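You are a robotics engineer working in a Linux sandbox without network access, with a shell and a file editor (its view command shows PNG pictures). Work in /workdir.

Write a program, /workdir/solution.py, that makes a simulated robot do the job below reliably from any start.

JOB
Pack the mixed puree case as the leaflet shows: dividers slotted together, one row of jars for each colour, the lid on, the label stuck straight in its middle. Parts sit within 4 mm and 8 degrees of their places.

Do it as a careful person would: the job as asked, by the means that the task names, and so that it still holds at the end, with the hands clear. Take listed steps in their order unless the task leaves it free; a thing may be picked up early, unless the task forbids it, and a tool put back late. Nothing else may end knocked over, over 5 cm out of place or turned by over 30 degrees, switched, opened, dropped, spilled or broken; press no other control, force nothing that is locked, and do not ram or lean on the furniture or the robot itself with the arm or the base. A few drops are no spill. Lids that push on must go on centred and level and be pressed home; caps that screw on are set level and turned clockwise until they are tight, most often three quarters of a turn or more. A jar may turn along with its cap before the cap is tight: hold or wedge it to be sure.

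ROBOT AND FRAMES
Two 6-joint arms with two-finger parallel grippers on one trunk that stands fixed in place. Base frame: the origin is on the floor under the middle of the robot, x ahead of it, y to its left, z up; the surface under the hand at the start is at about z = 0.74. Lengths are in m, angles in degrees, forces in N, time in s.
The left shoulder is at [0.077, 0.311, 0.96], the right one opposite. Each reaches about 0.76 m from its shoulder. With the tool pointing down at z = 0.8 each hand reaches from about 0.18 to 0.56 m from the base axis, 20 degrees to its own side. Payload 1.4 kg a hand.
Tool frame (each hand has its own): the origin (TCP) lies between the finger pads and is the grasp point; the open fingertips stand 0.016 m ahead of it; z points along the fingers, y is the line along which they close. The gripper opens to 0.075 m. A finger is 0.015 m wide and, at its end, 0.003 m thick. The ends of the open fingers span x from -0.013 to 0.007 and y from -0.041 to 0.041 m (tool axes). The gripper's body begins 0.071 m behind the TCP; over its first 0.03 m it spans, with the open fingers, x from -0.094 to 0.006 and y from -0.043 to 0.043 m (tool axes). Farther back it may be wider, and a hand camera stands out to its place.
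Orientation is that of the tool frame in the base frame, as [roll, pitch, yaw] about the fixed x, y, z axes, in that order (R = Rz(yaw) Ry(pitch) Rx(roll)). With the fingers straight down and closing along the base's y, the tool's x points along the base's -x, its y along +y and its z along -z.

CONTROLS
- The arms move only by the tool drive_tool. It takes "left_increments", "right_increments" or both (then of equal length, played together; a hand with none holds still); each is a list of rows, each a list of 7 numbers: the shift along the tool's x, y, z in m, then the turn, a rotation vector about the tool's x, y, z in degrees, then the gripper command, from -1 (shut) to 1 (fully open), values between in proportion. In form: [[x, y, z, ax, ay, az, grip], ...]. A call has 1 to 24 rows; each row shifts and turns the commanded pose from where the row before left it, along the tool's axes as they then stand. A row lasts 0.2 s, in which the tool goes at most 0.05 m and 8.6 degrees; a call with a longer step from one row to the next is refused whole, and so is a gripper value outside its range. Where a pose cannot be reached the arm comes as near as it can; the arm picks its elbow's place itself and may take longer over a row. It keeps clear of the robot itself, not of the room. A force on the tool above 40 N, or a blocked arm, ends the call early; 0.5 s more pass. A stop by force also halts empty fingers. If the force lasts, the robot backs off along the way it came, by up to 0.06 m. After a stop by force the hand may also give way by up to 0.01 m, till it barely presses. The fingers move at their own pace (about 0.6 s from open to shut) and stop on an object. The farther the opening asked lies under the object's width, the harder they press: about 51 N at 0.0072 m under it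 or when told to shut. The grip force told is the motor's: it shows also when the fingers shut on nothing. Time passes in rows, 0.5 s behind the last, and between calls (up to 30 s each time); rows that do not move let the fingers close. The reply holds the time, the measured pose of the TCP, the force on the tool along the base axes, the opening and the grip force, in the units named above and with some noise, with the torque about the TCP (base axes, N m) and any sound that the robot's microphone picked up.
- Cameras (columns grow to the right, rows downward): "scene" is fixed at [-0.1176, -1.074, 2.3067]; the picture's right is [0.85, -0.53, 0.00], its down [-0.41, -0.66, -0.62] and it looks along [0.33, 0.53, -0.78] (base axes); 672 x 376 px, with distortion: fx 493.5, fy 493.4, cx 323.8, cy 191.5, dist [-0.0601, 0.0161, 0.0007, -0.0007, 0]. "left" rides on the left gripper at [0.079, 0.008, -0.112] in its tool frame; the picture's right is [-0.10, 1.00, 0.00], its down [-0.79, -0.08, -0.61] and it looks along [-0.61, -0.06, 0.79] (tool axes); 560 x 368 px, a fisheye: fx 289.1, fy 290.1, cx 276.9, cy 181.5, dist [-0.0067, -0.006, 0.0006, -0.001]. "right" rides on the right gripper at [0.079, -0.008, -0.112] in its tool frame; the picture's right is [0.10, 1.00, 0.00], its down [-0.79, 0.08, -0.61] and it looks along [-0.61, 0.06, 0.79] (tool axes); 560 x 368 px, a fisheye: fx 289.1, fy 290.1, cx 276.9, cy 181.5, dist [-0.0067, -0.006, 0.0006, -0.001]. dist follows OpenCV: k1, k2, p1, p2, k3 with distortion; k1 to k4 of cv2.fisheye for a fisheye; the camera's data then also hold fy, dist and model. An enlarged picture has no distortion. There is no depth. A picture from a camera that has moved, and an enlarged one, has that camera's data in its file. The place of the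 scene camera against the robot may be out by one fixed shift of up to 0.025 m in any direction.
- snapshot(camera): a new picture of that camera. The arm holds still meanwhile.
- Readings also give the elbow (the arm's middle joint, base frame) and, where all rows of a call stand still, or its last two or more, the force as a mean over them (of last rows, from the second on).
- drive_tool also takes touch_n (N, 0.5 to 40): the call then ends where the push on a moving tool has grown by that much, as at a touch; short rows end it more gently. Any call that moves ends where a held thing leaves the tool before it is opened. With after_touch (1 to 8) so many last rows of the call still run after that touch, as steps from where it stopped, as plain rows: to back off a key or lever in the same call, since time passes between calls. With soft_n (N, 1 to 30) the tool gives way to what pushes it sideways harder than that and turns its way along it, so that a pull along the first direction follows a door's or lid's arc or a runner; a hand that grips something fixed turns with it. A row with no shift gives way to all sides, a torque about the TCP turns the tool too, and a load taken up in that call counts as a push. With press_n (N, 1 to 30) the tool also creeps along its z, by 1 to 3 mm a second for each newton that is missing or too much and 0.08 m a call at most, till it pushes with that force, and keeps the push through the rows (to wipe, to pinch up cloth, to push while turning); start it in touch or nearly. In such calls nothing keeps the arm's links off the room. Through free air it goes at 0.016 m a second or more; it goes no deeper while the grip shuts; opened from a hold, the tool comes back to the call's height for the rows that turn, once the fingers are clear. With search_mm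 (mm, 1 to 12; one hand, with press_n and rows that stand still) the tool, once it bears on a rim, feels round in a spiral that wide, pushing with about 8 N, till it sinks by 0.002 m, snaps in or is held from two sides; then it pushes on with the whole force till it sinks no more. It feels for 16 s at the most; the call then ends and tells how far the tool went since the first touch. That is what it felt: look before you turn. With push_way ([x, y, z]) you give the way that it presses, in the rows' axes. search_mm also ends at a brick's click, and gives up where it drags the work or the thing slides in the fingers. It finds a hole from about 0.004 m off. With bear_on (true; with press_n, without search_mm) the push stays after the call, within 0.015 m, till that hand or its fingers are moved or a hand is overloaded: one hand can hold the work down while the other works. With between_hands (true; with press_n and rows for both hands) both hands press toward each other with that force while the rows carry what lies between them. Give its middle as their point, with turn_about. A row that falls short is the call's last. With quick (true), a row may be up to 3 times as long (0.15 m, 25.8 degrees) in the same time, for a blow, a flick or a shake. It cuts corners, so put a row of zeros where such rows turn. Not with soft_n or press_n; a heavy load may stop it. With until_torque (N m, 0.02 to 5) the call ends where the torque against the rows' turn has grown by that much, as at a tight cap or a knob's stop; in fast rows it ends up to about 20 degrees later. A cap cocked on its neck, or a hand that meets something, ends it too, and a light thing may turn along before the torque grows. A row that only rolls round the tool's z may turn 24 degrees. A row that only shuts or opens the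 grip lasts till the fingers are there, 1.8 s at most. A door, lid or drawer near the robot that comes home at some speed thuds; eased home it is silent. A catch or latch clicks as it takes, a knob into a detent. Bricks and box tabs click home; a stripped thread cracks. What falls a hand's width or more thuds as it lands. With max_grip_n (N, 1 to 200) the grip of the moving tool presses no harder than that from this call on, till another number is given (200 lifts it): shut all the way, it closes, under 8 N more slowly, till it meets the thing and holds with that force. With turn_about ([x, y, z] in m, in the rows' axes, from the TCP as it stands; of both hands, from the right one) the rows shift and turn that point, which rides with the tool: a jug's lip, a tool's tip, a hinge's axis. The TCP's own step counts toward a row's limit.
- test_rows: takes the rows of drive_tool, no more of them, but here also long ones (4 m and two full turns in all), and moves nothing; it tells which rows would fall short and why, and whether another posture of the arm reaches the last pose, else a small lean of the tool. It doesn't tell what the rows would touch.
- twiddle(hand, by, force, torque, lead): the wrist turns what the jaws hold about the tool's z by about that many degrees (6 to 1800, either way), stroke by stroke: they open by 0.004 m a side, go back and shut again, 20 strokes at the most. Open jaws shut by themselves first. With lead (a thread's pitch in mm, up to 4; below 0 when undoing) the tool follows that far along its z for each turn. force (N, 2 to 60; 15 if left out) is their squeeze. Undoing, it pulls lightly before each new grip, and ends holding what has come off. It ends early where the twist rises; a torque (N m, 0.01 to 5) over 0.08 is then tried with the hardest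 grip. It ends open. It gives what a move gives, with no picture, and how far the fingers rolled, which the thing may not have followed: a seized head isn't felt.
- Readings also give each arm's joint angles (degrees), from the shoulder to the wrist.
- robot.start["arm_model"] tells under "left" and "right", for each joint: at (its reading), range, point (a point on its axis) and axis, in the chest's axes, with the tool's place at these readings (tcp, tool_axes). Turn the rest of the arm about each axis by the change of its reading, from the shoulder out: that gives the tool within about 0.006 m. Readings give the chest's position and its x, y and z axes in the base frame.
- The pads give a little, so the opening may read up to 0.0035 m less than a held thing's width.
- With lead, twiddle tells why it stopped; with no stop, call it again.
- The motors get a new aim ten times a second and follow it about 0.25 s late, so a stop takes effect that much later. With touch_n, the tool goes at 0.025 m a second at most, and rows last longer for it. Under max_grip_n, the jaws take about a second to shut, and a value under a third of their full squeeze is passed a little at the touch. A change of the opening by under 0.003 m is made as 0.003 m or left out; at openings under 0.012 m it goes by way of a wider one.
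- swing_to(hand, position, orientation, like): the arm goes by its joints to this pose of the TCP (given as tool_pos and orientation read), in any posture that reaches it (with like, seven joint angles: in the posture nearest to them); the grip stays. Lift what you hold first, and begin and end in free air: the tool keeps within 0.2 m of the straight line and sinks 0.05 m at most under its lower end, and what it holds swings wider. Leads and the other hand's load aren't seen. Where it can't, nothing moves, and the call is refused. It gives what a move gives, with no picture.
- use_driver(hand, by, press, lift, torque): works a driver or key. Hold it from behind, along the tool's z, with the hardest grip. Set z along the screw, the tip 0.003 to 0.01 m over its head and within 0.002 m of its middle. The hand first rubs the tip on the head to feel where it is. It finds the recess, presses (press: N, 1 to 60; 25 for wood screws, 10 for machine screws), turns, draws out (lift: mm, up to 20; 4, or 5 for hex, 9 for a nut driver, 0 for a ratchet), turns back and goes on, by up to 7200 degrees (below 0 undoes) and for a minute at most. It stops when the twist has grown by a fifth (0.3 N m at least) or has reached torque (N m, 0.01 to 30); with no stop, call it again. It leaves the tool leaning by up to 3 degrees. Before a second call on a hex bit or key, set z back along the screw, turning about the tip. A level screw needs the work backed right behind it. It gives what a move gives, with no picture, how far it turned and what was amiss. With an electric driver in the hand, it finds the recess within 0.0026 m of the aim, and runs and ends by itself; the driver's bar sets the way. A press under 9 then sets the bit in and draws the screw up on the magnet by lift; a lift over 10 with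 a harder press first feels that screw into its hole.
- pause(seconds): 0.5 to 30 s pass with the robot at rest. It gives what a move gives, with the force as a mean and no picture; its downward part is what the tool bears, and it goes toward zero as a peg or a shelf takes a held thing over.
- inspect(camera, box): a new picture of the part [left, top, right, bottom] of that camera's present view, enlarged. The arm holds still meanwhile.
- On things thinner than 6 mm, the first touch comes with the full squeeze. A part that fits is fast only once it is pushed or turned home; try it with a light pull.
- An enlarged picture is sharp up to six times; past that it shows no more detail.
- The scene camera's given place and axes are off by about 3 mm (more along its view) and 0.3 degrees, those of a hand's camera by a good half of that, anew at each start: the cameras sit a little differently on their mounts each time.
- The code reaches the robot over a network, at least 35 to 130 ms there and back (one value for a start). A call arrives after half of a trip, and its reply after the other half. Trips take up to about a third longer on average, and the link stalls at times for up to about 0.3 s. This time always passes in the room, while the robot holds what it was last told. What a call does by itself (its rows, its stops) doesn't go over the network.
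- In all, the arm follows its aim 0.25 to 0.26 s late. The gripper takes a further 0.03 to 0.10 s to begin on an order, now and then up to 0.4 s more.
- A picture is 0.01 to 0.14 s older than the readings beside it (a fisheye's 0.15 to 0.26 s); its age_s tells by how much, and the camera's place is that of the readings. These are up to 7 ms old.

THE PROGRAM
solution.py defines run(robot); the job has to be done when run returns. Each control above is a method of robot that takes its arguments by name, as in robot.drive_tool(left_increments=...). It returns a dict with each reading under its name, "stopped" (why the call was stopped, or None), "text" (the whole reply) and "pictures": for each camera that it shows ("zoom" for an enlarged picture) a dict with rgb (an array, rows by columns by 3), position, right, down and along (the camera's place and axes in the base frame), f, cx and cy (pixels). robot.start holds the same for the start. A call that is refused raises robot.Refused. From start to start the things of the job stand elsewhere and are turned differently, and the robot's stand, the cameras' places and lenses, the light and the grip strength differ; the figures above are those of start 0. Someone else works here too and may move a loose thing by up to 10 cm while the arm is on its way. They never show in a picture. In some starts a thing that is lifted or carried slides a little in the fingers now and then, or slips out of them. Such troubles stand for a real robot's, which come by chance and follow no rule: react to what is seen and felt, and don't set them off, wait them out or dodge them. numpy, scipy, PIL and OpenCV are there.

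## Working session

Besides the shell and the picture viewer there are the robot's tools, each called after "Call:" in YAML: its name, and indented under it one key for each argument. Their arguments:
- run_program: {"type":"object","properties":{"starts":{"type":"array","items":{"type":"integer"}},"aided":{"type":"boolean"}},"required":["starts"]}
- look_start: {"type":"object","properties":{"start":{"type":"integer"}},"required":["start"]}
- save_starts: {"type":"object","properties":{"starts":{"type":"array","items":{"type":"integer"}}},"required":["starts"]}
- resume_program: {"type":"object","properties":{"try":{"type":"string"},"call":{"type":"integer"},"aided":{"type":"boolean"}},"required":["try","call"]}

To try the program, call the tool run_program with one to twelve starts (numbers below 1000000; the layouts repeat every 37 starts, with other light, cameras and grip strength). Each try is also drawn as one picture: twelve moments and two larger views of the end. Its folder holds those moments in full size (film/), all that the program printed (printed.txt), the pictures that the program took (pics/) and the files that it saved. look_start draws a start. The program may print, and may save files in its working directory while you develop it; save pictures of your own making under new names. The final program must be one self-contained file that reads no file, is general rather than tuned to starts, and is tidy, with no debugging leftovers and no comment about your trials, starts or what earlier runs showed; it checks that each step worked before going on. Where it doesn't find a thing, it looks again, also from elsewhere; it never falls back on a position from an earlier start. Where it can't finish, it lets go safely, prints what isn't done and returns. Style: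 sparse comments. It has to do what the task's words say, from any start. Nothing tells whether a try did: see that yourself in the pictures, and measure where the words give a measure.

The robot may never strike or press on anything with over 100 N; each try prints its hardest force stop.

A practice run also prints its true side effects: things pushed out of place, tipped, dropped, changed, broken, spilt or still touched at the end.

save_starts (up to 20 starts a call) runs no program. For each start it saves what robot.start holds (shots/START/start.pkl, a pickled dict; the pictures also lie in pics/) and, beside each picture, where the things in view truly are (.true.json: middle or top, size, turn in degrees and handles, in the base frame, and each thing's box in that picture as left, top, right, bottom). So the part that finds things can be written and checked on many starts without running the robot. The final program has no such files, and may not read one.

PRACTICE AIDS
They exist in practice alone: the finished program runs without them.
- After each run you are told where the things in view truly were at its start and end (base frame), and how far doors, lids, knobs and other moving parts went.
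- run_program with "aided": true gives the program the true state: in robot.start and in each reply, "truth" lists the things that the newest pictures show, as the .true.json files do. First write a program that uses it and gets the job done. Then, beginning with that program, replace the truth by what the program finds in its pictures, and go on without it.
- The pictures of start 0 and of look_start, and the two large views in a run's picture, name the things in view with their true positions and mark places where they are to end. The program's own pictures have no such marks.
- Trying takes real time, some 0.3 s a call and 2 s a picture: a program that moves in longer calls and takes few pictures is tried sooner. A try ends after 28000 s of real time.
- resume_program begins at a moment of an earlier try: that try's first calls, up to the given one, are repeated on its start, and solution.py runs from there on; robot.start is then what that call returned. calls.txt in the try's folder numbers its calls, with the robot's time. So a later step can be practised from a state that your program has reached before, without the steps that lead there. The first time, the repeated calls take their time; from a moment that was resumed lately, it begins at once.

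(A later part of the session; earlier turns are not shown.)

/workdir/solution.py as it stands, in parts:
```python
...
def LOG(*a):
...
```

```bash
cd /workdir/src; cat shift.py right.py stray.py
```

```text
WALL_JAWS = .016
STANDARDS = (7, .11, 1.9), (99, .075, 50)


def wall_grips():
    """The hand's poses on the top of the case's walls."""
    c = Case
    places = [(x, (c.B + c.OUTER[1]) / 2, 0) for x in (0, -c.PITCH, c.PITCH, -.09, .09)]
    places += [((c.A + c.OUTER[0]) / 2, y, np.pi / 2) for y in (0, -c.PITCH / 2, c.PITCH / 2, -.06, .06)]
    for (x, y, heading), F, back, tilt in product(places, (pose(), HALF_TURN), (0, np.pi), D([16, 5, 28, 40])):
        yield F @ pose([x, y, c.H - .013], aim(heading + back, tilt)) @ inv(TIP)


class Shifting(Labelling):
    """Slides the case a little where the hands can't do all the work at its place."""

    def imagine(self, case, gone=()):
        """A copy of what is known, with the case at another pose and some things gone from the table."""
        trial = copy(self)
        trial.cal, trial.packed = copy(self.cal), dict(self.packed)
        trial.standing = [thing for thing in self.standing if thing not in gone]
        trial.cal.x, trial.cal.P = self.cal.x.copy(), self.cal.P.copy()
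        trial.cal.put('case', case)
        return trial

    def loaded(self):
        return sum(thing.weight for thing in self.packed) > .4

    def can_pick(self, jar, gone=()):
        P = self.where(jar)[:3, 3]
        return any(any(self.holds(arm, self.room(arm, [jar, *gone], True), P, WIDE_JAWS + .004)) for arm in self.arms.values())

    def shadowed(self, case, spare=0.):
        """The jars that the case would keep the hands from, at a pose or that much nearer to them."""
        jars = []
        for jar in self.standing:
            way = (self.where(jar) - case)[:3, 3]
            if isinstance(jar, Jar) and np.linalg.norm(way) < .3:
                trial = self.imagine(shifted(case, spare * way / np.linalg.norm(way)))
                trial.margin += 5 * spare
                if not trial.can_pick(jar) and self.can_pick(jar, [self.case, *self.packed]):
                    jars.append(jar)
        return jars

    def workable(self, case, lid_holds, margin, strain, gone=()):
        """Whether all that is left to do can be done with the case at that pose."""
        trial, arm = self.imagine(case, self.jars), self.right
        trial.margin = margin
        if arm.held is self.lid:
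            if not trial.lid_put(lid_paths(arm.in_hand), trial.room(arm, alone=True), strain):
                return False
        elif not any(trial.lid_plans(lid_holds, strain)):
            return False
        trial.standing = [thing for thing in self.standing if thing not in gone]
        for strip in self.strips:
            if strip in self.rack.strips and not trial.plan_strip(strip):
                return False
            if arm.held is strip and not trial.strip_seats(strip, inv(arm.in_hand)):
                return False
            trial.packed[strip] = self.seat(strip)
        trial = trial.imagine(case, self.jars)
        for colour in Jar.HUES:
            jars = [jar for jar in self.jars if jar.colour == colour and jar not in self.packed]
            trial.packed.update(zip(jars, self.open_cells(colour)))
            for jar in jars:
                cell = trial.packed.pop(jar)
                if not any(trial.puts(cell)):
                    return False
                trial.packed[jar] = cell
        return any(trial.label_plans(raised(case, Case.H + Lid.WALL)))

    def in_the_way(self, case):
        """The things that the case would meet on its way to a pose."""
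        balls = np.concatenate([carry(between(self.where(self.case), case, s), outline_balls(Case.solids)) for s in (.25, .5, .75, 1)])
        met = []
        for thing in self.standing:
            T = self.where(thing)
            if isinstance(thing, Jar):
                if np.hypot(*(balls[:, :2] - T[:2, 3]).T).min() < .04:
                    met.append(thing)
            elif thing is not self.case:
                if (abs(apply(inv(T), balls[:, :3])[:, :2]) < thing.GROUND).all(1).any():
                    met.append(thing)
        return met

    def plan_shift(self, budget, *demands):
        """The nearest pose of the case that suits, the jars in its way, and a hand's grip to slide it by."""
        C, turns = self.where(self.case), [0] if self.loaded() else range(-24, 25, 8)
        steps = np.array([0, .015, .03, .044, .06, .08, .1, .125, .15, .18])
        moves = [(np.hypot(dx, dy) / .04 + 1.5 * (np.hypot(dx, dy) > .045) + abs(turn) / 25, dx, dy, turn) for turn in turns
                 for dx in np.r_[steps, -steps[1:]] for dy in (0, .03, -.03, .06, -.06, .1, -.1)]
        best, deadline = (budget, None), time.process_time() + 90
        for cost, dx, dy, turn in sorted(moves)[1:]:
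            if cost > best[0] or time.process_time() > deadline:
                break
            T = pose(C[:3, 3] + [dx, dy, 0], rz(D(turn)) @ C[:3, :3])
            met = self.in_the_way(T)
            if cost + len(met) < best[0] and all(isinstance(thing, Jar) for thing in met) and self.workable(T, *demands, met):
                met += [jar for jar in self.shadowed(T, .012) if jar not in met]
                if cost + len(met) < best[0] and self.plan_slide(T, met) and all(self.plan_clear(jar, T) for jar in met):
                    best = cost + len(met), (T, met)
        return best[1]

    def plan_slide(self, case, gone=()):
        """A free hand and its grip on a wall for sliding the case to a pose."""
        C, load, plans = self.where(self.case), sum(thing.weight for thing in self.packed), []
        way = (inv(C) @ case)[:3, 3]
        for arm in self.arms.values():
            rooms = [trial.room(arm, gone, True) for trial in (self, self.imagine(case))]
            for G in wall_grips() if not arm.held else ():
                if all(self.reaches(arm, T @ G, .04) and self.fits(arm, room, T @ G, WALL_JAWS, .001) for T, room in zip((C, case), rooms)):
                    lever = abs(np.cross(way, G[:3, 3])[2]) / (np.linalg.norm(way) + .001)
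                    plans.append(((.3 + load) * lever / .03 + .2 / min(arm.solve(T @ G)[1] for T in (C, case)), arm, G))
        return self.choose(plans) if plans else None

    def plan_clear(self, jar, case):
        """A way to stand a jar where the case won't meet it: hand, tilt, heading, spot and heading there."""
        picks, later = self.picks(jar), self.imagine(case)
        clear = {tuple(P) for P in later.free_spots(jar)}
        spots = [P for P in self.free_spots(jar) if picks and tuple(P) in clear]
        for P in sorted(spots, key=lambda P: np.linalg.norm(P - self.where(jar)[:3, 3]) + 4 * max(reach(P) - .45, 0)):
            there = self.picks(jar, P)
            ways = [(picks[key][0] + there[key][0], key) for key in picks if key in there and not key[0].held]
            if ways and later.picks(jar, P):
                key = min(ways, key=lambda way: way[0])[1]
                return *key, picks[key][1], P, there[key][1]
        return None

    def clear_jar(self, jar, case):
        plan = self.plan_clear(jar, case)
        if plan is None:
            raise Trouble(f'there is nowhere to put the {jar.name}')
        arm, tilt, heading, *there = plan
        LOG('clear', jar.name, there[0] * 1e3)
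        self.lift_jar(arm, jar, heading, tilt)
        self.stand_jar(arm, jar, *there)

    def slide_case(self, case):
        plan = self.plan_slide(case)
        if plan is None:
            raise Trouble('there is no way to slide the case')
        arm, G = plan
        self.park(arm.partner)
        self.cal.loosen('case')
        self.circle(arm, self.case, [(0, 33, .24)])
        C = self.where(self.case)
        LOG('note', 'slide', arm.hand, C, case, G)
        arm.fingers(WALL_JAWS)
        self.travel(arm, raised(C @ G, .04))
        if not self.check(self.picture(arm), self.case, .35):
            raise Trouble('the case is not where it was')
        C = self.where(self.case)
        arm.line(C @ G, .006)
        arm.settle(C @ G, .0015)
        learnt = arm.bias.copy(), arm.friction.copy()
        try:
            if not .001 < arm.fingers(0, 40, 4) < .012:
                raise Trouble('the fingers missed the wall of the case')
            lead = np.zeros(3)
            for _ in range(7):
                arm.line(shifted(case @ G, lead), .004)
                short = arm.miss(case @ G)[0] * [1, 1, 0]
                LOG('slid', arm.opening, short * 1e3, lead * 1e3)
                if np.linalg.norm(short) < .003 or short @ lead < 0:
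                    break
                lead += short * min(1, .012 / np.linalg.norm(short))
        finally:
            arm.bias, arm.friction = learnt
            arm.relax()
            arm.fingers(WALL_JAWS, rows=3)
            self.stand(self.case, arm.tool() @ inv(G))
        arm.line(raised(arm.tool(), .05), .008)
        arm.fingers(.075)
        self.circle(arm, self.case, [(0, 33, .26), (25, 28, .22)])
        self.park(arm)

    def unblock(self):
        """Move a jar aside that keeps the hands from all jars of the next colour."""
        jars = [jar for jar in self.jars if jar in self.standing]
        due = [jar for jar in jars if jar.colour == jars[0].colour]
        if not any(map(self.can_pick, due)):
            for jar, other in product(due, jars[len(due):]):
                if self.can_pick(jar, [other]) and self.can_pick(other):
                    return self.clear_jar(other, self.where(self.case))

    def arrange(self):
        """See to it that the case stands where the hands can finish it."""
        holds = self.lid_holds() if self.lid in self.standing else []
        for _ in range(4):
            case = self.where(self.case)
            standards, self.arranged = STANDARDS[self.arranged:], True
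            for budget, margin, strain in standards:
                if self.workable(case, holds, .07, 1.1 * strain) and not self.shadowed(case, .002):
                    return
                if plan := self.plan_shift(budget, holds, margin, strain):
                    break
            else:
                return
            case, jars = plan
            for jar in jars:
                self.clear_jar(jar, case)
            self.slide_case(case)


BEHIND, LEANS = pose([0, 0, -.05]), (0, 8, 16, 22)


def stray_grips():
    """The hand's poses on a jar's cap and body, with the width there."""
    for height, turn, tilt in product((None, .036, .012), D(range(0, 360, 20)), range(-176, 180, 12)):
        if height:
            yield pose([0, 0, height], aim(turn, D(tilt))) @ inv(PAD), .051
        elif abs(tilt) < 95:
            yield on_cap((0, 0, 0), turn, tilt), .044


def leaning(P, heading, lean):
    """The pose of a jar that touches the table at a lean, with its middle over P."""
    R = rz(heading) @ ry(lean)
    return pose([*(P - MIDDLE * R[:, 2])[:2], TABLE + max(r * abs(sin(lean)) - z * cos(lean) for z, r in Jar.PROFILE)], R)


class Righting(Shifting):
    """Stands a fallen jar up again, if need be after laying it down elsewhere."""

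    def locate(self, jar, shots):
        """The match and the pose of a jar that is in a cell of another row, or lies anywhere."""
        for cell in (cell for colour in Jar.HUES if colour != jar.colour for cell in self.open_cells(colour)):
            if sum(bool(jar.shows_cap(shot, self.where(self.case) @ cell)) for shot in shots) > 1:
                return 1, self.where(self.case) @ cell
        known = [self.where(t) for t in (*self.standing, *self.packed, *self.strays)
                 if isinstance(t, Jar) and t.colour == jar.colour and t is not jar]
        views = [(shot, stray_map(shot, jar.colour, known)) for shot in shots]
        return max((fit_stray(views, P) for P in stray_places(views)), key=lambda fit: fit[0], default=(0, None))

    def find_strays(self, shots):
        """Find the jars that stand neither on the table nor in their rows, the plainest first."""
        self.strays, matches = {}, {}
        for jar in self.jars:
            if jar not in self.standing and jar not in self.packed:
                match, T = self.locate(jar, shots)
                LOG('note', 'stray', jar.name, match, T)
                if match > .3:
                    self.strays[jar], matches[jar] = T, match
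        self.strays = {jar: self.strays[jar] for jar in sorted(matches, key=matches.get, reverse=True)}

    def stray_picks(self, arm, jar, T, gone=()):
        """The ways to take a jar that lies at T: cost, grip and opening."""
        room = self.room(arm, [jar, *gone], True)
        for G, width in stray_grips():
            H = T @ G
            if H[2, 2] < -.35 and abs(H[2, 1]) < .6 and self.reaches(arm, H, .07) and self.reaches(arm, H @ BEHIND):
                for spare in (.02, .012, .006):
                    if all(self.allows(arm, room, P, width + spare, .0015) for P in (H, H @ BEHIND, raised(H, .03))):
                        yield abs(H[2, 1]) + .01 / spare + .002 / self.leeway(arm, room, H, width + spare), G, width + spare
                        break

    def rests(self, arm, jar, in_hand, spots, leans):
        """The ways to set a jar down: cost, spot, heading and lean."""
        room, way = self.room(arm, [jar], True), np.sign(held_tilt(in_hand))
        for lean, P, turn in product(way * D(leans), spots, D([0, 45, -45, 80, -80, 110, -110])):
            heading = radial(arm.hand, P) + turn
            H = carrying(in_hand, leaning(P, heading, lean)[:3, 3], heading, lean)
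            if self.reaches(arm, H, .06) and self.allows(arm, room, H, .071, .004):
                yield abs(lean) * 3, P, heading, lean

    def handy_spots(self, arm, jar):
        """Free spots, those with the most room and an easy reach first."""
        room = self.room(arm, [jar], True)
        return sorted(self.free_spots(jar), key=lambda P: abs(reach(P, [arm.hand]) - .38) / 3
                      - min(room.distances(P[None] + [0, 0, .03])[0], .1))[:60:2]

    def plan_righting(self, jar, T, arms, gone=(), at_once=False):
        """The hand, grip and opening that stand a jar up, or else lay it where that can be done."""
        picks = sorted(((*way, arm) for arm in arms for way in self.stray_picks(arm, jar, T, gone)), key=lambda way: way[0])
        spots, found, plans = {arm: self.handy_spots(arm, jar) for arm in arms}, {}, []
        for cost, G, opening, arm in picks:
            key = arm, round(held_tilt(inv(G)), 2), round(G[2, 3], 3)
            if key not in found:
                found[key] = next(self.rests(arm, jar, inv(G), spots[arm], LEANS), None)
            if found[key]:
                plans.append((cost + found[key][0], arm, G, opening))
        if plans or at_once:
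            return self.choose(plans) if plans else None
        return next(((arm, G, opening) for _, G, opening, arm in picks[:12] if self.plan_laying(arm, jar, inv(G))), None)

    def plan_laying(self, arm, jar, in_hand):
        ways = self.rests(arm, jar, in_hand, self.handy_spots(arm, jar), [90])
        return next((way for way in islice(ways, 8) if self.plan_righting(jar, leaning(*way[1:]), [arm], at_once=True)), None)

    def set_down(self, arm):
        """Stand the held jar on a free spot, else lay it there."""
        jar = arm.held
        way = next(self.rests(arm, jar, arm.in_hand, self.handy_spots(arm, jar), LEANS), None)
        way = way or self.plan_laying(arm, jar, arm.in_hand)
        if not way:
            raise Trouble(f'there is nowhere to put the {jar.name}')
        T = leaning(*way[1:])
        LOG('note', 'set down', way[1] * 1e3, np.degrees([way[2] - radial(arm.hand, way[1]), way[3], held_tilt(arm.in_hand)]))
        H = carrying(arm.in_hand, T[:3, 3], *way[2:])
        self.travel(arm, raised(H, .06))
        arm.through([raised(H, .012), raised(H, -.002)], .006)
        self.let_go(arm, .071)
        if T[2, 2] > .5:
            self.stand(jar, pose(T[:3, 3]))
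        else:
            self.strays[jar] = T
        arm.line(raised(arm.tool(), .06), .01)
        if jar in self.standing and not self.check(self.look(arm, way[1] + [0, 0, .04], .2, 0, 35), jar, .55):
            raise Trouble(f'the {jar.name} does not stand where it was put')

    def unload_jar(self):
        """Find a cell, else a free spot, for the jar that a hand still holds."""
        arm = self.left if isinstance(self.left.held, Jar) else self.right
        jar, tilt = arm.held, np.degrees(held_tilt(arm.in_hand))
        key = arm, min(TILTS, key=lambda usual: abs(usual - tilt))
        due = next(thing for thing in self.strips + self.jars if thing not in self.packed)
        if self.troubles < 2 and abs(key[1] - tilt) < 8 and arm.opening < .047 and due.name.startswith(jar.colour) and not self.strays:
            ways = [(puts[key], cell) for cell in self.open_cells(jar.colour) for puts in [dict(self.puts(cell))] if key in puts]
            if ways:
                way, cell = min(ways, key=lambda w: w[0])
                return self.cell_jar(arm, jar, cell, *way[1:])
        self.set_down(arm)

    def sight_stray(self, arm, jar):
        arm.fingers(.075)
        P = apply(self.strays[jar], [0, 0, MIDDLE])
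        shots = [self.look(arm, P, .2, turn, lean) for turn, lean in ((-70, 45), (70, 45), (0, 15))]
        match, T = self.locate(jar, shots)
        LOG('note', 'sighted', jar.name, match, T)
        if match < .3:
            raise Trouble(f'the fallen {jar.name} is not where it was')
        self.strays[jar] = T

    def right_jar(self):
        jar = next(iter(self.strays))
        arms = list(self.arms.values())
        plan = self.plan_righting(jar, self.strays[jar], arms)
        if not plan:
            for other in sorted(self.standing, key=lambda t: np.linalg.norm((self.where(t) - self.strays[jar])[:3, 3]))[:3]:
                if isinstance(other, Jar) and self.plan_righting(jar, self.strays[jar], arms, [other]):
                    return self.clear_jar(other, self.where(self.case))
            plan = self.tight().plan_righting(jar, self.strays[jar], arms)
        if plan:
            self.park(plan[0].partner)
            self.sight_stray(plan[0], jar)
            plan = next(filter(None, (bench.plan_righting(jar, self.strays[jar], plan[:1]) for bench in (self, self.tight()))), None)
        if not plan:
            raise Trouble(f'there is no way to take the fallen {jar.name}')
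        arm, G, opening = plan
        LOG('note', 'righting', arm.hand, self.strays[jar] @ G, G, opening)
        H = self.strays[jar] @ G
        arm.fingers(opening)
        self.travel(arm, H @ BEHIND)
        arm.line(H, .005)
        arm.settle(H, .0015)
        width = arm.fingers(0, 50, 4)
        LOG('width', width, arm.miss(H)[0] * 1e3)
        if not .04 < width < .054:
            arm.fingers(opening, rows=3)
            arm.line(H @ BEHIND, .006)
            raise Trouble(f'the fingers missed the fallen {jar.name}')
        on_top, narrow = apply(G, PAD[:3, 3])[2], width < .0475
        if on_top < .02 and narrow or on_top > .05 and not narrow:
            self.strays[jar] = self.strays[jar] @ pose([0, 0, 2 * MIDDLE], ry(np.pi))
        self.take(arm, jar)
        del self.strays[jar]
        arm.came = [H @ BEHIND, H, raised(H, .07)]
        arm.line(raised(arm.tool(), .07), .008)
        self.set_down(arm)
        if any(other is not jar and other not in self.standing and other not in self.packed for other in self.jars):
            raise Trouble('not all jars are accounted for')


MIDDLE = .034
OUTLINE = np.array([(z - MIDDLE, s * (.0255 if z < .05 else .022), 0, s, 0)
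                    for z in (.008, .016, .024, .032, .04, .046, .057, .061, .065) for s in (1, -1)] +
                   [(s * .0335, r * cos(t), s * r * sin(t), cos(t), s * sin(t))
                    for s, r in ((1, .0215), (-1, .0235)) for t in np.radians(range(24, 157, 22))])


def unit(v):
    return v / (np.linalg.norm(v, axis=-1, keepdims=True) + 1e-9)


def stray_map(shot, colour, known):
    """1 where a picture looks like a jar of that colour, -1 where not, 0 where a known jar explains it."""
    look = np.maximum(shot.colour(colour), shot.colour(colour + ' puree'))
    look = 2 * cv2.morphologyEx(look, cv2.MORPH_CLOSE, np.ones((5, 5))) - 1
    explained = np.zeros_like(look)
    for T in known:
        P = apply(inv(shot.camera()) @ T, np.concatenate([r * Jar.ROUND + [0, 0, z] for z, r in ((.07, .025), (.048, .028), (0, .028))]))
        if P[:, 2].min() > .01:
            cv2.fillConvexPoly(explained, cv2.convexHull(shot.project(P).astype(np.int32)), 1)
    return np.minimum(look, 1 - explained)


def stray_places(views, count=4):
    """Points that the pictures agree to be in a jar."""
    P = np.array([floor_grid(TABLE + z, (.1, .85, -.62, .66))[::2, ::2] for z in np.arange(.026, .11, .016)])
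    seen = [value * seen for value, seen in (shot.at(look, P) for shot, look in views)]
    score = np.array([cv2.blur(level, (5, 5)) for level in sum(seen) / (sum(map(abs, seen)) + 1)])
    return [P[np.argmax(score[:, i, j]), i, j] for i, j, value in peaks(score.max(0), count, .025) if value > .1]


def outline_match(shot, look, middles, axes, margin):
    """For many poses of a jar, how well the picture has it just inside its outline and not just outside."""
    ray = unit(middles - shot.camera()[:3, 3])
    side, facing = unit(np.cross(axes, ray)), (axes * ray).sum(1, keepdims=True)
    P = middles[:, None] + OUTLINE[:, :3] @ np.stack([axes, side, np.cross(axes, side) * np.sign(facing)], 1)
    out = unit(OUTLINE[:, 3:] @ np.stack([side * (abs(facing) + .01), np.cross(ray, side)], 1))
    inside, outside = [np.multiply(*shot.at(look, P + s * margin * out)) for s in (-1, 1)]
    return (inside - outside).mean(1) / 2


def fit_stray(views, place):
    """The best match and the pose of a jar that lies about a place, in any direction."""
    rng = np.random.default_rng(0)
    views = [view for view in views if view[0].at(view[1], place[None])[1][0]]
    views = sorted(views, key=lambda view: np.linalg.norm(view[0].camera()[:3, 3] - place))[:6]

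    def refine(best, stages):
        for margin, step, turn in stages:
            X = np.r_[best, best[rng.integers(len(best), size=1500)] + rng.normal(size=(1500, 6)) * np.repeat([step, turn], 3)]
            X[:, 3:] = unit(X[:, 3:])
            match = sum((outline_match(*view, X[:, :3], X[:, 3:], margin) for view in views), 0 * X[:, 0]) / max(len(views), 3)
            best = X[np.argsort(-match)[:30]]
        return match.max(), best
    rough = refine(np.r_[place, 0, 0, 1][None], [(.01, .01, 9), (.008, .005, .4), (.006, .003, .2)])[1][:1]
    fine = (.005, .003, .15), (.004, .002, .1), (.003, .001, .05), (.002, .0006, .03)
    match, best = max((refine(rough * [1, 1, 1, s, s, s], fine) for s in (1, -1)), key=lambda fit: fit[0])
    (x, y, z), middle = unit(best[:, 3:].mean(0)), best[:, :3].mean(0)
    if middle[2] < TABLE + .032 and abs(z) < .2:
        middle[2], z = TABLE + .0255, 0
    return match, pose(middle, rz(atan2(y, x)) @ ry(acos(z))) @ pose([0, 0, -MIDDLE])
```

```bash
cd /workdir/tools; cat > final.py <<'EOF'
import ast,re,sys,collections
parts='head kin view track shot arm world find models room stray bench strips jars lid label shift right job'.split()
text=''.join(open('/workdir/src/%s.py'%p).read() for p in parts)
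text=''.join(l for l in text.splitlines(True) if not re.match(r'\s*(LOG\(|if .*: LOG\()',l))
assert 'LOG' not in text
out=sys.argv[1] if len(sys.argv)>1 else '/workdir/solution.py'
open(out,'w').write(text)
tree=ast.parse(text)
loads=collections.Counter()
for n in ast.walk(tree):
    if isinstance(n,ast.Name) and isinstance(n.ctx,ast.Load): loads[n.id]+=1
    if isinstance(n,ast.Attribute) and isinstance(n.ctx,ast.Load): loads['.'+n.attr]+=1
    if isinstance(n,ast.Constant) and isinstance(n.value,str): loads['"'+n.value]+=1
for n in tree.body:
    names=[]
    if isinstance(n,(ast.FunctionDef,ast.ClassDef)): names=[n.name]
    elif isinstance(n,(ast.Import,ast.ImportFrom)): names=[a.asname or a.name for a in n.names]
    elif isinstance(n,ast.Assign): names=[m.id for t in n.targets for m in ast.walk(t) if isinstance(m,ast.Name)]
    for x in names:
        if not loads[x] and x!='run': print('unused global',x)
    if isinstance(n,ast.ClassDef):
        for m in n.body:
            ns=[m.name] if isinstance(m,ast.FunctionDef) else [k.id for t in getattr(m,'targets',[]) for k in ast.walk(t) if isinstance(k,ast.Name)]
            for x in ns:
                if not loads['.'+x] and not x.startswith('__'): print('unused member',n.name,x, loads[x])
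for n in ast.walk(tree):
    if isinstance(n,ast.Attribute) and isinstance(n.ctx,ast.Store) and not loads['.'+n.attr]: print('unused attr',n.attr,n.lineno)
    if isinstance(n,ast.Dict):
        for k in n.keys:
            if isinstance(k,ast.Constant) and isinstance(k.value,str) and loads['"'+k.value]<2: print('key once',k.value,k.lineno)
    if isinstance(n,ast.FunctionDef):
        L={m.id for m in ast.walk(n) if isinstance(m,ast.Name) and isinstance(m.ctx,ast.Load)}
        S={m.id for m in ast.walk(n) if isinstance(m,ast.Name) and isinstance(m.ctx,ast.Store)}|{a.arg for a in n.args.args}
        for x in S-L-{'_','self'}: print('unused local',n.name,x,n.lineno)
lines=text.splitlines()
print(len(lines),'lines; longest',max(map(len,lines)),'over 125:',sum(len(l)>125 for l in lines),'over 130:',sum(len(l)>130 for l in lines))
EOF
cat > ../src/head.py <<'EOF'
"""Packs the mixed puree case: dividers, one row of jars for each colour, the lid, the label.

The hand cameras fit models of the things to the edges in their pictures, and the same fits calibrate the arms.
Every step is checked by sight or feel; after trouble the robot takes stock and goes on from what it finds.
"""
EOF
python final.py /tmp/final.py; cat ../src/models.py ../src/room.py
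```

```text
unused global wrap
unused member View rays 1
unused local edges eye 799
unused local edges eye 975
key once cov 273
key once good 273
key once seen 273
key once shift 273
key once miss 273
key once purple puree 353
key once green puree 354
key once orange puree 355
key once max_grip_n 623
2791 lines; longest 140 over 125: 30 over 130: 11


def block(x0, x1, y0, y1, z0, z1):
    return np.array([[x0 + x1, y0 + y1, z0 + z1], [x1 - x0, y1 - y0, z1 - z0]]) / 2


def mix(shot, weights):
    return shot.rgb @ np.float32(weights)


class Thing:
    """A thing's edges for the cameras and its solids for the hands, in its own frame."""
    z, strong, noise, enough, weight = TABLE, .25, 1., 30, 0.
    lift, likely, near, share, least, odd, slack = 0., .3, 1., .7, .6, 5., 1.

    def maps(self, shot):
        return [shot.blue]

    def facing(self, eye):
        """The sine of the angle under which an eye sees what there is to measure."""
        return eye[2] / np.linalg.norm(eye)


class Case(Thing):
    name, pattern, level, yaws = 'case', CASE_PATTERN, .815, range(0, 180, 5)
    A, B, H, FLOOR, PITCH = .1125, .084, .075, .004, .057
    OUTER, likely, least, odd = (.1205, .088), .22, .68, 3.3
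    solids = [block(-.1205, .1205, -.088, .088, 0, FLOOR), block(-.1205, .1205, B, .088, 0, H),
              block(-.1205, .1205, -.088, -B, 0, H), block(A, .1205, -.088, .088, 0, H), block(-.1205, -A, -.088, .088, 0, H)]

    def edges(self, eye):
        a, b, h = self.A, self.B, self.H
        E = [edge([-a + .004, s * b, h], [a - .004, s * b, h], [0, s, 0]) for s in (1, -1)]
        E += [edge([s * a, y0, h], [s * a, y1, h], [s, 0, 0]) for s in (1, -1)
              for y0, y1 in ((-b + .003, -.035), (-.021, .021), (.035, b - .003))]
        return np.concatenate(E)


class Strip(Thing):
    """The origin is the middle of the top edge."""
    enough, weight, width, slid = 12, .01, .0023, False

    def __init__(self, index):
        self.index, self.long = index, index < 2
        self.name = f'{"long" if self.long else "short"} strip {index + 1 - 2 * (not self.long)}'
        self.a, self.h = (.115, .048) if self.long else (.0825, .05)
        self.in_rack = pose([0, RACK[index][0], .008 + self.h])
        self.solids = [block(-self.a, self.a, -.0015, .0015, -self.h, 0)]

    def top(self):
        cuts = [-.111, -.064, -.05, -.007, .007, .05, .064, .111] if self.long else [-.079, .079]
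        return np.concatenate([edge([x0, 0, 0], [x1, 0, 0], [0, 1, 0], 0, .003) for x0, x1 in zip(cuts[::2], cuts[1::2])])

    def held(self, first, shot, T):
        """The strip's pose in the hand: flat between the pads, its side measured on its top edge, a wide turn roughly."""
        line = [(x, 0) for x in np.arange(-self.a - .002, self.a + .003, .001)]
        line += product((-self.a, self.a), np.arange(-.02, 0, .001))
        M = slide(first, shot, T, np.array([[x, y, z] for x, z in line for y in np.linspace(-.0022, .0022, 5)]), self.maps)
        self.slid = M is not T
        if M is not None and abs(difference(T, M)[4]) > .12:
            T = M
        across = np.array([0, np.sign(T[1, 1]), 0])
        along = T[:3, 0] * [1, 0, 1] / np.hypot(T[0, 0], T[2, 0])
        T = inv(shot.mount) @ pose(T[:3, 3] * [1, 0, 1], np.c_[along, across, np.cross(along, across)])
        fit = track(shot, T, self.top(), [shot.blue], shot.free, np.diag([.3, 1, .3, 1, 1, 5]) ** 2 * 1e-6)
        LOG('held', self.name, fit)
        return shot.mount @ (fit['T'] if fit and fit['share'] > .6 else T)

    def facing(self, eye):
        return min(abs(eye[1]), eye[2]) / np.linalg.norm(eye)

    def shows_top(self, shot, T, spread):
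        """Whether the picture has the top edge where pose T has it, within about a spread of heights."""
        cov = np.diag([.001, .0007, spread, .002, spread / self.a, .005]) ** 2
        fit = track(shot, inv(shot.camera()) @ T, self.top(), [shot.blue], shot.free, cov)
        LOG('top', self.name, fit)
        return bool(fit) and fit['share'] > .5 and fit['count'] >= 10 and fit['odd'] < 3.2

    def ends(self, eye, depth):
        E = []
        for s in (1, -1):
            y = np.sign(eye[1]) * (.0015 if s * eye[0] < self.a else -.0015)
            E.append(edge([s * self.a, y, -.004], [s * self.a, y, -depth], [-s, 0, 0], 1, step=.003))
        return np.concatenate(E)

    def edges(self, eye):
        return np.r_[self.top(), self.ends(eye, .03)]

    def maps(self, shot):
        return [shot.blue, 1.5 * mix(shot, [1, 0, -1])]


def moved(E, T):
    return np.c_[apply(T, E[:, :3]), E[:, 3:6] @ T[:3, :3].T, E[:, 6:9] @ T[:3, :3].T, E[:, 9:]]


class Rack(Thing):
    name, level, yaws = 'rack', .797, range(-140, -40, 3)
    solids = [block(-.078, .078, -.078, .078, 0, .008), block(-.058, .058, -.073, .073, 0, .026)]
    GROUND, enough, share, maps = (.125, .09), 15, .86, Strip.maps

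    def __init__(self, strips):
        self.strips = list(strips)

    @property
    def pattern(self):
        lines = [RACK[strip.index] for strip in self.strips]
        return [('line', 2, [(-a, a, y - .002, y + .002) for y, a in lines]),
                ('line', -1, [(-.08, .08, y + .008, y + .022) for y, _ in RACK[:4]]),
                ('brown', .5, [(-.075, .075, lines[0][0] - .01, lines[-1][0] + .01)]),
                ('line', -.7, [(x, x + .024, y - .003, y + .003) for y, a in lines for x in (a + .006, -a - .03)])]

    def edges(self, eye):
        return np.concatenate([moved(s.edges(apply(inv(s.in_rack), eye)), s.in_rack) for s in self.strips])


class Jar(Thing):
    PROFILE = [(.068, 0), (.068, .021), (.0665, .022), (.055, .022), (.046, .0255), (.004, .0255), (0, .022), (0, 0)]
    ROUND = np.array([rz(t)[:, 0] for t in np.linspace(0, 2 * np.pi, 48, endpoint=False)])
    HUES = {'purple': (.6, -1), 'green': (-1, .4), 'orange': (1, .1)}
    strong, noise, slack, enough, weight, width = .15, 1.5, 1.5, 16, .17, .044
    solids, hull = [block(-.02, .02, -.02, .02, 0, .068)], block(-.0255, .0255, -.0255, .0255, 0, .068)

    def __init__(self, colour, index):
        self.colour, self.name = colour, f'{colour} jar {index + 1}'

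    def edges(self, eye):
        out, round_ = self.ROUND, self.ROUND @ rz(np.pi / 2).T
        E = [np.c_[r * out + [0, 0, z], round_, -out, np.zeros((48, 2))] for z, r in self.PROFILE[1:-1]]
        for z0, z1, r in ((.056, .066, .022), (.006, .036, .0255)):
            for s in (1, -1):
                a = np.arctan2(eye[1], eye[0]) + s * np.arccos(min(1, r / np.hypot(*eye[:2])))
                n = np.array([np.cos(a), np.sin(a), 0])
                E.append(edge(r * n + [0, 0, z0], r * n + [0, 0, z1], -n, step=.003))
        E = np.concatenate(E)
        ray = [0, 0, .04] - eye
        across = np.linalg.svd(ray[None])[2][1:]
        flat = (E[:, :3] - eye) @ across.T / ((E[:, :3] - eye) @ ray)[:, None] * (ray @ ray)
        hull = ConvexHull(flat).equations
        gap = flat @ hull[:, :2].T + hull[:, 2]
        normal = hull[np.argmax(gap, 1), :2] @ across
        tangent = E[:, 3:6] @ across.T @ across
        along = abs((normal * tangent).sum(1)) < .25 * np.linalg.norm(tangent, axis=1)
        E[:, 6:9] = -normal
        cap = np.c_[.0213 * out + [0, 0, .0677], round_, -out, np.ones(48), np.zeros(48)]
        opaque = abs(E[:, 2] - .046) > .008
        return np.r_[E[(gap.max(1) > -.00008) & along & opaque], cap[out @ -ray > .4 * np.hypot(*ray[:2])]]

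    def maps(self, shot):
        a, b = self.HUES[self.colour]
        return [np.clip(a * shot.rg + b * shot.gb, 0, 1.1), np.log(shot.rgb.mean(2) + .08)]

    def held(self, first, shot, T):
        """The jar's pose in the hand, from how its print and cap have moved since the first picture."""
        eye = apply(inv(T), shot.mount[:3, 3])
        z = np.arange(.005, .068, .0013)
        line = [*zip(np.interp(z, *np.transpose(self.PROFILE[-2:0:-1])), z), *[(r, .068) for r in np.arange(-.024, -.017, .0013)]]
        turns = np.arctan2(eye[1], eye[0]) + np.linspace(-.8, .8, 18)
        return slide(first, shot, T, np.array([rz(t) @ [r, 0, z] for t in turns for r, z in line]), self.maps)

    def shows_cap(self, shot, T):
        """Whether the picture has the cap of this colour where pose T has it; None if that's hidden."""
        out = self.ROUND
        hue, seen = shot.at(shot.colour(self.colour), apply(T, .012 * out + [0, 0, .068]))
        if seen.mean() < .6:
            return None
        E = np.c_[.0213 * out + [0, 0, .0677], out @ rz(np.pi / 2).T, -out, np.ones(48), np.zeros(48)]
        spread = np.diag([2, 2, 1.5, 1, 1, 1]) ** 2 * 1e-6
        fit = track(shot, inv(shot.camera()) @ T, E, self.maps(shot), shot.free, spread, .12, 1.5, 1.2)
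        LOG('cap', self.name, fit, hue.mean(), seen.mean())
        return bool(fit) and fit['count'] >= 13 and fit['odd'] < 4 and hue[seen].mean() > .7


class Lid(Thing):
    """The origin is the middle of the top face."""
    name, pattern, level, yaws = 'lid', LID_PATTERN, .7965, range(0, 180, 5)
    A, B, BAND, H, WALL = .125, .0927, .0705, .028, .003
    GROUND, z, lift, strong, weight, width = (.135, .103), .7965, .001, .1, .05, .028
    solids = [block(-A, A, -B, B, -H, 0)]

    def edges(self, eye):
        a, b, c, h = self.A, self.B, self.BAND, self.H
        E = []
        for s in (1, -1):
            E += [edge([-a + .004, s * y, 0], [a - .004, s * y, 0], [0, side, 0], step=.007) for y, side in ((c, -s), (b, s))]
            E += [edge([s * a, t * (c + .003), 0], [s * a, t * (b - .003), 0], [s, 0, 0]) for t in (1, -1)]
            if s * eye[1] > b + .04:
                E.append(edge([-a + .004, s * b, -h], [a - .004, s * b, -h], [0, 0, 1], step=.01))
            if s * eye[0] > a + .04:
                E.append(edge([s * a, -b + .004, -h], [s * a, b - .004, -h], [0, 0, 1], step=.01))
            elif s * eye[0] < a - .01:
                E.append(edge([s * a, -c + .004, 0], [s * a, c - .004, 0], [-s, 0, 0]))
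        return np.concatenate(E)

    def maps(self, shot):
        return [mix(shot, [1, -1, 0])]


class Label(Thing):
    """The origin is the label's middle; y points to the top of its text."""
    name, pattern, level, yaws = 'label', LABEL_PATTERN, .815, range(-126, -50, 6)
    A, B, GROUND = .038, .038, (.065, .1)
    z, lift, strong, noise, near, share = .815, .002, .4, 2., .28, .8
    solids, width = [block(-A, A, -B, B, -.001, 0)], 0

    def __init__(self, part=-B):
        self.part = part
        self.enough = .45 * len(self.edges(None))

    def edges(self, eye):
        """The outline of the part beyond y = self.part."""
        a, b = self.A, self.B
        E = [edge([-a + .002, s * b, 0], [a - .002, s * b, 0], [0, -s, 0], step=.003) for s in (1, -1) if s * b >= self.part]
        return np.concatenate(E + [edge([s * a, self.part + .002, 0], [s * a, b - .002, 0], [-s, 0, 0], step=.003) for s in (1, -1)])


DISPENSER = block(-.052, .052, -.012, .085, -.075, -.001)


def fit_thing(shot, thing, T, cov, room=None):
    """Track a thing from its likely pose in the camera; None where the picture doesn't bear it out."""
    E = thing.edges(inv(T)[:3, 3])
    if room:
        E = E[~room.hides(shot.camera()[:3, 3], apply(shot.camera() @ T, E[:, :3]))]
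    fit = len(E) >= thing.enough and track(shot, T, E, thing.maps(shot), shot.free, cov, thing.strong, thing.noise, thing.slack)
    return fit if fit and fit['count'] >= thing.enough else None


def find_jars(shots, colour, count=6):
    """Places where the pictures agree on a cap of that colour, with the share of agreement."""
    top = floor_grid(TABLE + .068, (.1, .85, -.62, .6))
    r = np.hypot(*np.mgrid[-11:12, -11:12]) * CELL
    disc, ring = [(m / m.sum()).astype(np.float32) for m in (r < .0185, (r > .026) & (r < .032))]
    total, weight, views = 0, 1e-6, 0
    for shot in shots:
        cap, seen = shot.at(shot.colour(colour), top)
        eye = shot.camera()[:3, 3]
        slant = (eye[2] - top[..., 2]) / np.linalg.norm(top - eye, axis=-1)
        w = (cv2.filter2D(seen.astype(np.float32), -1, disc) > .97) * (slant > .42) * slant ** 2
        body, below = shot.at(shot.colour('tinted'), top - [0, 0, .045])
        score = cv2.filter2D(cap, -1, disc) - .3 * cv2.filter2D(cap * seen, -1, ring) - .5 * (1 - body) * below
        total, weight, views = total + w * score, weight + w, views + (w > 0)
    score = (total / (weight + .05)).astype(np.float32)
    return [(v, top[i, j, :2], views[i, j]) for i, j, v in peaks(score, count, .045)]


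@lru_cache(None)
def hand_balls(hand, millimetres):
    """Spheres (x, y, z, radius) that cover the hand at an opening, in the tool's frame."""
    levels, backs, thicks = np.array(FINGER[::-1]).T
    balls = []
    for z in (.016, .012, .007, .002, -.003, -.009, -.016, -.024, -.033, -.043, -.053, -.063):
        back, thick = np.interp(z, levels, backs), np.interp(z, levels, thicks)
        for s in np.linspace(0, 1, 3 + int(-back / .012)):
            balls += [[.006 + s * (back - .006), side * (millimetres / 2000 + y), z, 0]
                      for side in (1, -1) for y in (0, thick * (1 - .4 * s))]
    balls += [[x, y, z, .008] for x in np.linspace(-.086, -.002, 7) for y in np.linspace(-.038, .038, 7) for z in (-.077, -.095)]
    balls += [[x, .008 * SIDE[hand], z, r] for x, z, r in ((.079, -.112, .02), (.088, -.124, .022), (.06, -.13, .018),
                                                          (.04, -.135, .018), (.02, -.135, .018))]
    return np.array(balls + [[-.044, 0, -.125, .04], [-.044, 0, -.166, .04]])


def outline_balls(solids):
    """Points on the edges of some blocks."""
    points = []
    for centre, half in solids:
        for axis in range(3):
            line = np.linspace(-1, 1, int(half[axis] / .006) + 2)
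            points += [centre + half * np.roll([s, u, v], axis) for s in line for u in (1, -1) for v in (1, -1)]
    return np.c_[points, np.zeros(len(points))]


def carry(T, balls):
    return np.c_[apply(T, balls[:, :3]), balls[:, 3]]


def thinned(balls):
    return balls[(np.arange(len(balls)) % 3 == 0) | (balls[:, 3] > .01)]


def arm_balls(hand, q):
    """Spheres that cover the upper arm, the forearm and the wrist's motors."""
    (_, shoulder, elbow, wrist, cross, _), axes, _ = chain(hand, q)
    along = rz(q[0]) @ ry(q[1] + q[2] - np.pi / 2)[:, 0]
    limbs = [np.linspace(shoulder, elbow, 5)[1:], np.linspace(wrist - .2 * along, wrist + .015 * along, 6)]
    motors = [cross + .035 * axes[4], cross + .07 * axes[4], (wrist + cross) / 2 + .045 * axes[4]]
    return np.r_[np.c_[np.concatenate(limbs), [.044] * 10], np.c_[motors, [.035] * 3]]


def ball_gap(A, B):
    return (cdist(A[:, :3], B[:, :3]) - A[:, 3:] - B[:, 3]).min()


def in_view(camera, P, balls):
    """Which points lie in a hand camera's picture and behind none of the balls."""
    Q, B = apply(inv(camera), P), apply(inv(camera), balls[:, :3])
    Q, far = Q / np.linalg.norm(Q, axis=1, keepdims=True), np.linalg.norm(B, axis=1)
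    hidden = (Q @ B.T / far > np.cos((balls[:, 3] + .006) / far))[:, (far > .07) & (B[:, 2] > .02)].any(1)
    return (abs(Q[:, :2]) < np.outer(np.sinc(np.arccos(Q[:, 2]) / np.pi), [.9, .6])).all(1) & ~hidden


def shoulder_gap(hand, balls):
    return (np.hypot(balls[:, 0] - .06, balls[:, 1] - .3 * SIDE[hand]) - balls[:, 3]).min() - .09


class Room:
    """What stands around a hand: blocks, jars and the other arm."""

    def __init__(self, blocks, jars, balls):
        self.turns = np.array([T[:3, :3] for T, _ in blocks])
        self.centres = np.array([apply(T, solid[0]) for T, solid in blocks])
        self.halves = np.array([solid[1] for _, solid in blocks])
        self.jars, self.balls = np.reshape(jars, (-1, 3)), np.reshape(balls, (-1, 4))

    def distances(self, P):
        """From each point to the nearest block or jar."""
        d = abs((P - self.centres[:, None]) @ self.turns) - self.halves[:, None]
        near = (np.linalg.norm(np.maximum(d, 0), axis=2) + np.minimum(d.max(2), 0)).min(0)
        low = P[:, 2] < .9
        d = P[low] - self.jars[:, None]
        for radius, height in ((.0255, .052), (.022, .068)) if d.size else ():
            out, up = np.hypot(d[..., 0], d[..., 1]) - radius, d[..., 2] - height
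            d_jars = np.hypot(np.maximum(out, 0), np.maximum(up, 0)) + np.minimum(np.maximum(out, up), 0)
            near[low] = np.minimum(near[low], d_jars.min(0))
        return near

    def gap(self, balls, floor=TABLE):
        gap = (np.minimum(self.distances(balls[:, :3]), balls[:, 2] - floor) - balls[:, 3]).min()
        return min(gap, ball_gap(thinned(balls), self.balls) - .018) if len(self.balls) else gap

    def hides(self, eye, P):
        """Which points lie behind a block or a jar."""
        rays = (eye - P) / np.linalg.norm(eye - P, axis=1, keepdims=True)
        Q = P + np.arange(.008, .16, .006)[:, None, None] * rays
        return (self.distances(Q.reshape(-1, 3)) < .002).reshape(-1, len(P)).any(0)

    def shows(self, eye, P):
        """Whether the other arm leaves the view of a point open."""
        ray = np.c_[np.linspace(eye, P, 12)[:-2], np.linspace(.01, .025, 10)]
        return not len(self.balls) or ball_gap(ray, self.balls[self.balls[:, 3] > 0]) > 0
```

```bash
cd /workdir/tools; grep -ln "rays(\|wrap(" *.py; grep -n "\['good'\]\|\['cov'\]\|\['shift'\]\|\['miss'\]\|\['seen'\]" *.py ../src/x*.py | cut -c1-80 | head; awk 'length>126 {print FILENAME": "FNR": "$0}' ../src/{kin,view,track,shot,arm,world,find,models,room,stray,bench,strips,jars,lid,label,shift,right,job}.py | grep -v "LOG(" | cut -c8-
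```

```text
sim.py
t_case.py
t_held.py
cal.py:14:        if verbose and f: print(r.hand,r.tag,f['count'],'%.2f %.1f'%(f
calib.py:22:        sd=np.sqrt(np.diag(r['cov']))
calib.py:23:        if r['count']>90 and sd[3:].max()<.01: rows.append((h,q,qc,m
t_fing.py:18:    print(path,hand,f['count'],len(E),f['shift'][:3]*1e3,np.degrees
t_fing2.py:19:    d=(s.mount@f['T'])[:3,3]*1e3;out[hand].append(d);ms[hand].appe
t_held.py:25:    print(k,name,'n',fit['count'],fit['seen'].sum(),'y',(s.mount@fi
t_jar.py:18:            dots(im,uv[f['good']]-c0,(255,255,255),4);dots(im,uv[~f[
t_jar2.py:17:            dots(big,uv[f['good']],(255,255,0),2);dots(big,uv[f['se
t_jar2.py:18:            big=np.pad(big,((200,200),(200,200),(0,0)));ims.append(
t_label2.py:10:            W=C@f['T'];d=W[:3,3]-C[:3,3];rays.append((C[:3,3],d))
kin.py: 98:     x, y, z = px - .044 * xx - .1663 * zx - .06, py - .044 * xy - .1663 * zy - .3 * SIDE[hand], pz - .044 * xz - .1663 * zz - .96
shot.py: 5:     return np.array([[x, half + y, z] for z, back, thick in FINGER for x, y in ((.006, 0), (.006, thick), (back, 0), (back, thick * .6))])
shot.py: 101:     fit = track(shots[0], inv(shots[0].mount), E, [grey], np.ones_like(grey), np.diag([3, 3, 3, 3, 3, 3]) ** 2 * 1e-6, .15, slack=1.5)
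shot.py: 110:         v = np.hstack([sample(cv2.GaussianBlur(m, (0, 0), blur) - cv2.GaussianBlur(m, (0, 0), 3 * blur), uv) for m in maps(shot)])
shot.py: 115:         return pose([-.004, 0, .008], ry(turn)) @ pose([.004, 0, -.008] - down * T[:3, 2] + across * np.cross([0, 1, 0], T[:3, 2]))
models.py: 157:         line = [*zip(np.interp(z, *np.transpose(self.PROFILE[-2:0:-1])), z), *[(r, .068) for r in np.arange(-.024, -.017, .0013)]]
models.py: 214:         return np.concatenate(E + [edge([s * a, self.part + .002, 0], [s * a, b - .002, 0], [-s, 0, 0], step=.003) for s in (1, -1)])
models.py: 225:     fit = len(E) >= thing.enough and track(shot, T, E, thing.maps(shot), shot.free, cov, thing.strong, thing.noise, thing.slack)
room.py: 13:     balls += [[x, y, z, .008] for x in np.linspace(-.086, -.002, 7) for y in np.linspace(-.038, .038, 7) for z in (-.077, -.095)]
stray.py: 20:         P = apply(inv(shot.camera()) @ T, np.concatenate([r * Jar.ROUND + [0, 0, z] for z, r in ((.07, .025), (.048, .028), (0, .028))]))
stray.py: 52:             X = np.r_[best, best[rng.integers(len(best), size=1500)] + rng.normal(size=(1500, 6)) * np.repeat([step, turn], 3)]
stray.py: 54:             match = sum((outline_match(*view, X[:, :3], X[:, 3:], margin) for view in views), 0 * X[:, 0]) / max(len(views), 3)
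bench.py: 11: MORE = [(.42, .46, .98, -45, 15), (.42, .12, .98, 35, 15), (.54, .3, .98, -15, 22), (.36, .3, 1., 50, 12), (.36, .3, 1., -50, 12)]
bench.py: 260:             if l < D(63) and min(T[2, 3], eye[2] - .01) > .855 and self.allows(arm, room, T, .075, .022) and room.shows(eye, P):
bench.py: 345:         held = min(share(arm.held, P @ arm.in_hand, np.r_[own, carry(P, other), arm_balls(arm.hand, arm.solve(P)[0])]) for P in coming)
jars.py: 53:         return dict(way for arm in self.arms.values() for way in self.holds(arm, self.room(arm, [jar], True), P, WIDE_JAWS + .004))
lid.py: 16:         for along, turn, roll in product(np.linspace(.02 - b, b - .02, 2 * int(b / .03)), D(range(-45, 46, 15)), D([90, -90])):
lid.py: 53:                 ease = [min(space / .14, (D(66) / (abs(q[4] - np.pi / 2) + .01)) ** 4) for q, space in map(arm.solve, C @ path)]
lid.py: 71:             poses.append(self.where(self.lid) @ on_skirt(hinge, *grip[1:], dip + s * (slope - dip), lid_jaws((1 - s) * dip) / 2))
lid.py: 214:                 self.press([(high + middle) / 2], .007, drag * min(1 + .002 / np.linalg.norm(drag), .05 / np.linalg.norm(drag)))
shift.py: 33:         return any(any(self.holds(arm, self.room(arm, [jar, *gone], True), P, WIDE_JAWS + .004)) for arm in self.arms.values())
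shift.py: 76:         balls = np.concatenate([carry(between(self.where(self.case), case, s), outline_balls(Case.solids)) for s in (.25, .5, .75, 1)])
shift.py: 113:                 if all(self.reaches(arm, T @ G, .04) and self.fits(arm, room, T @ G, WALL_JAWS, .001) for T, room in zip((C, case), rooms)):
right.py: 116:         if self.troubles < 2 and abs(key[1] - tilt) < 8 and arm.opening < .047 and due.name.startswith(jar.colour) and not self.strays:
right.py: 117:             ways = [(puts[key], cell) for cell in self.open_cells(jar.colour) for puts in [dict(self.puts(cell))] if key in puts]
right.py: 145:             plan = next(filter(None, (bench.plan_righting(jar, self.strays[jar], plan[:1]) for bench in (self, self.tight()))), None)
```

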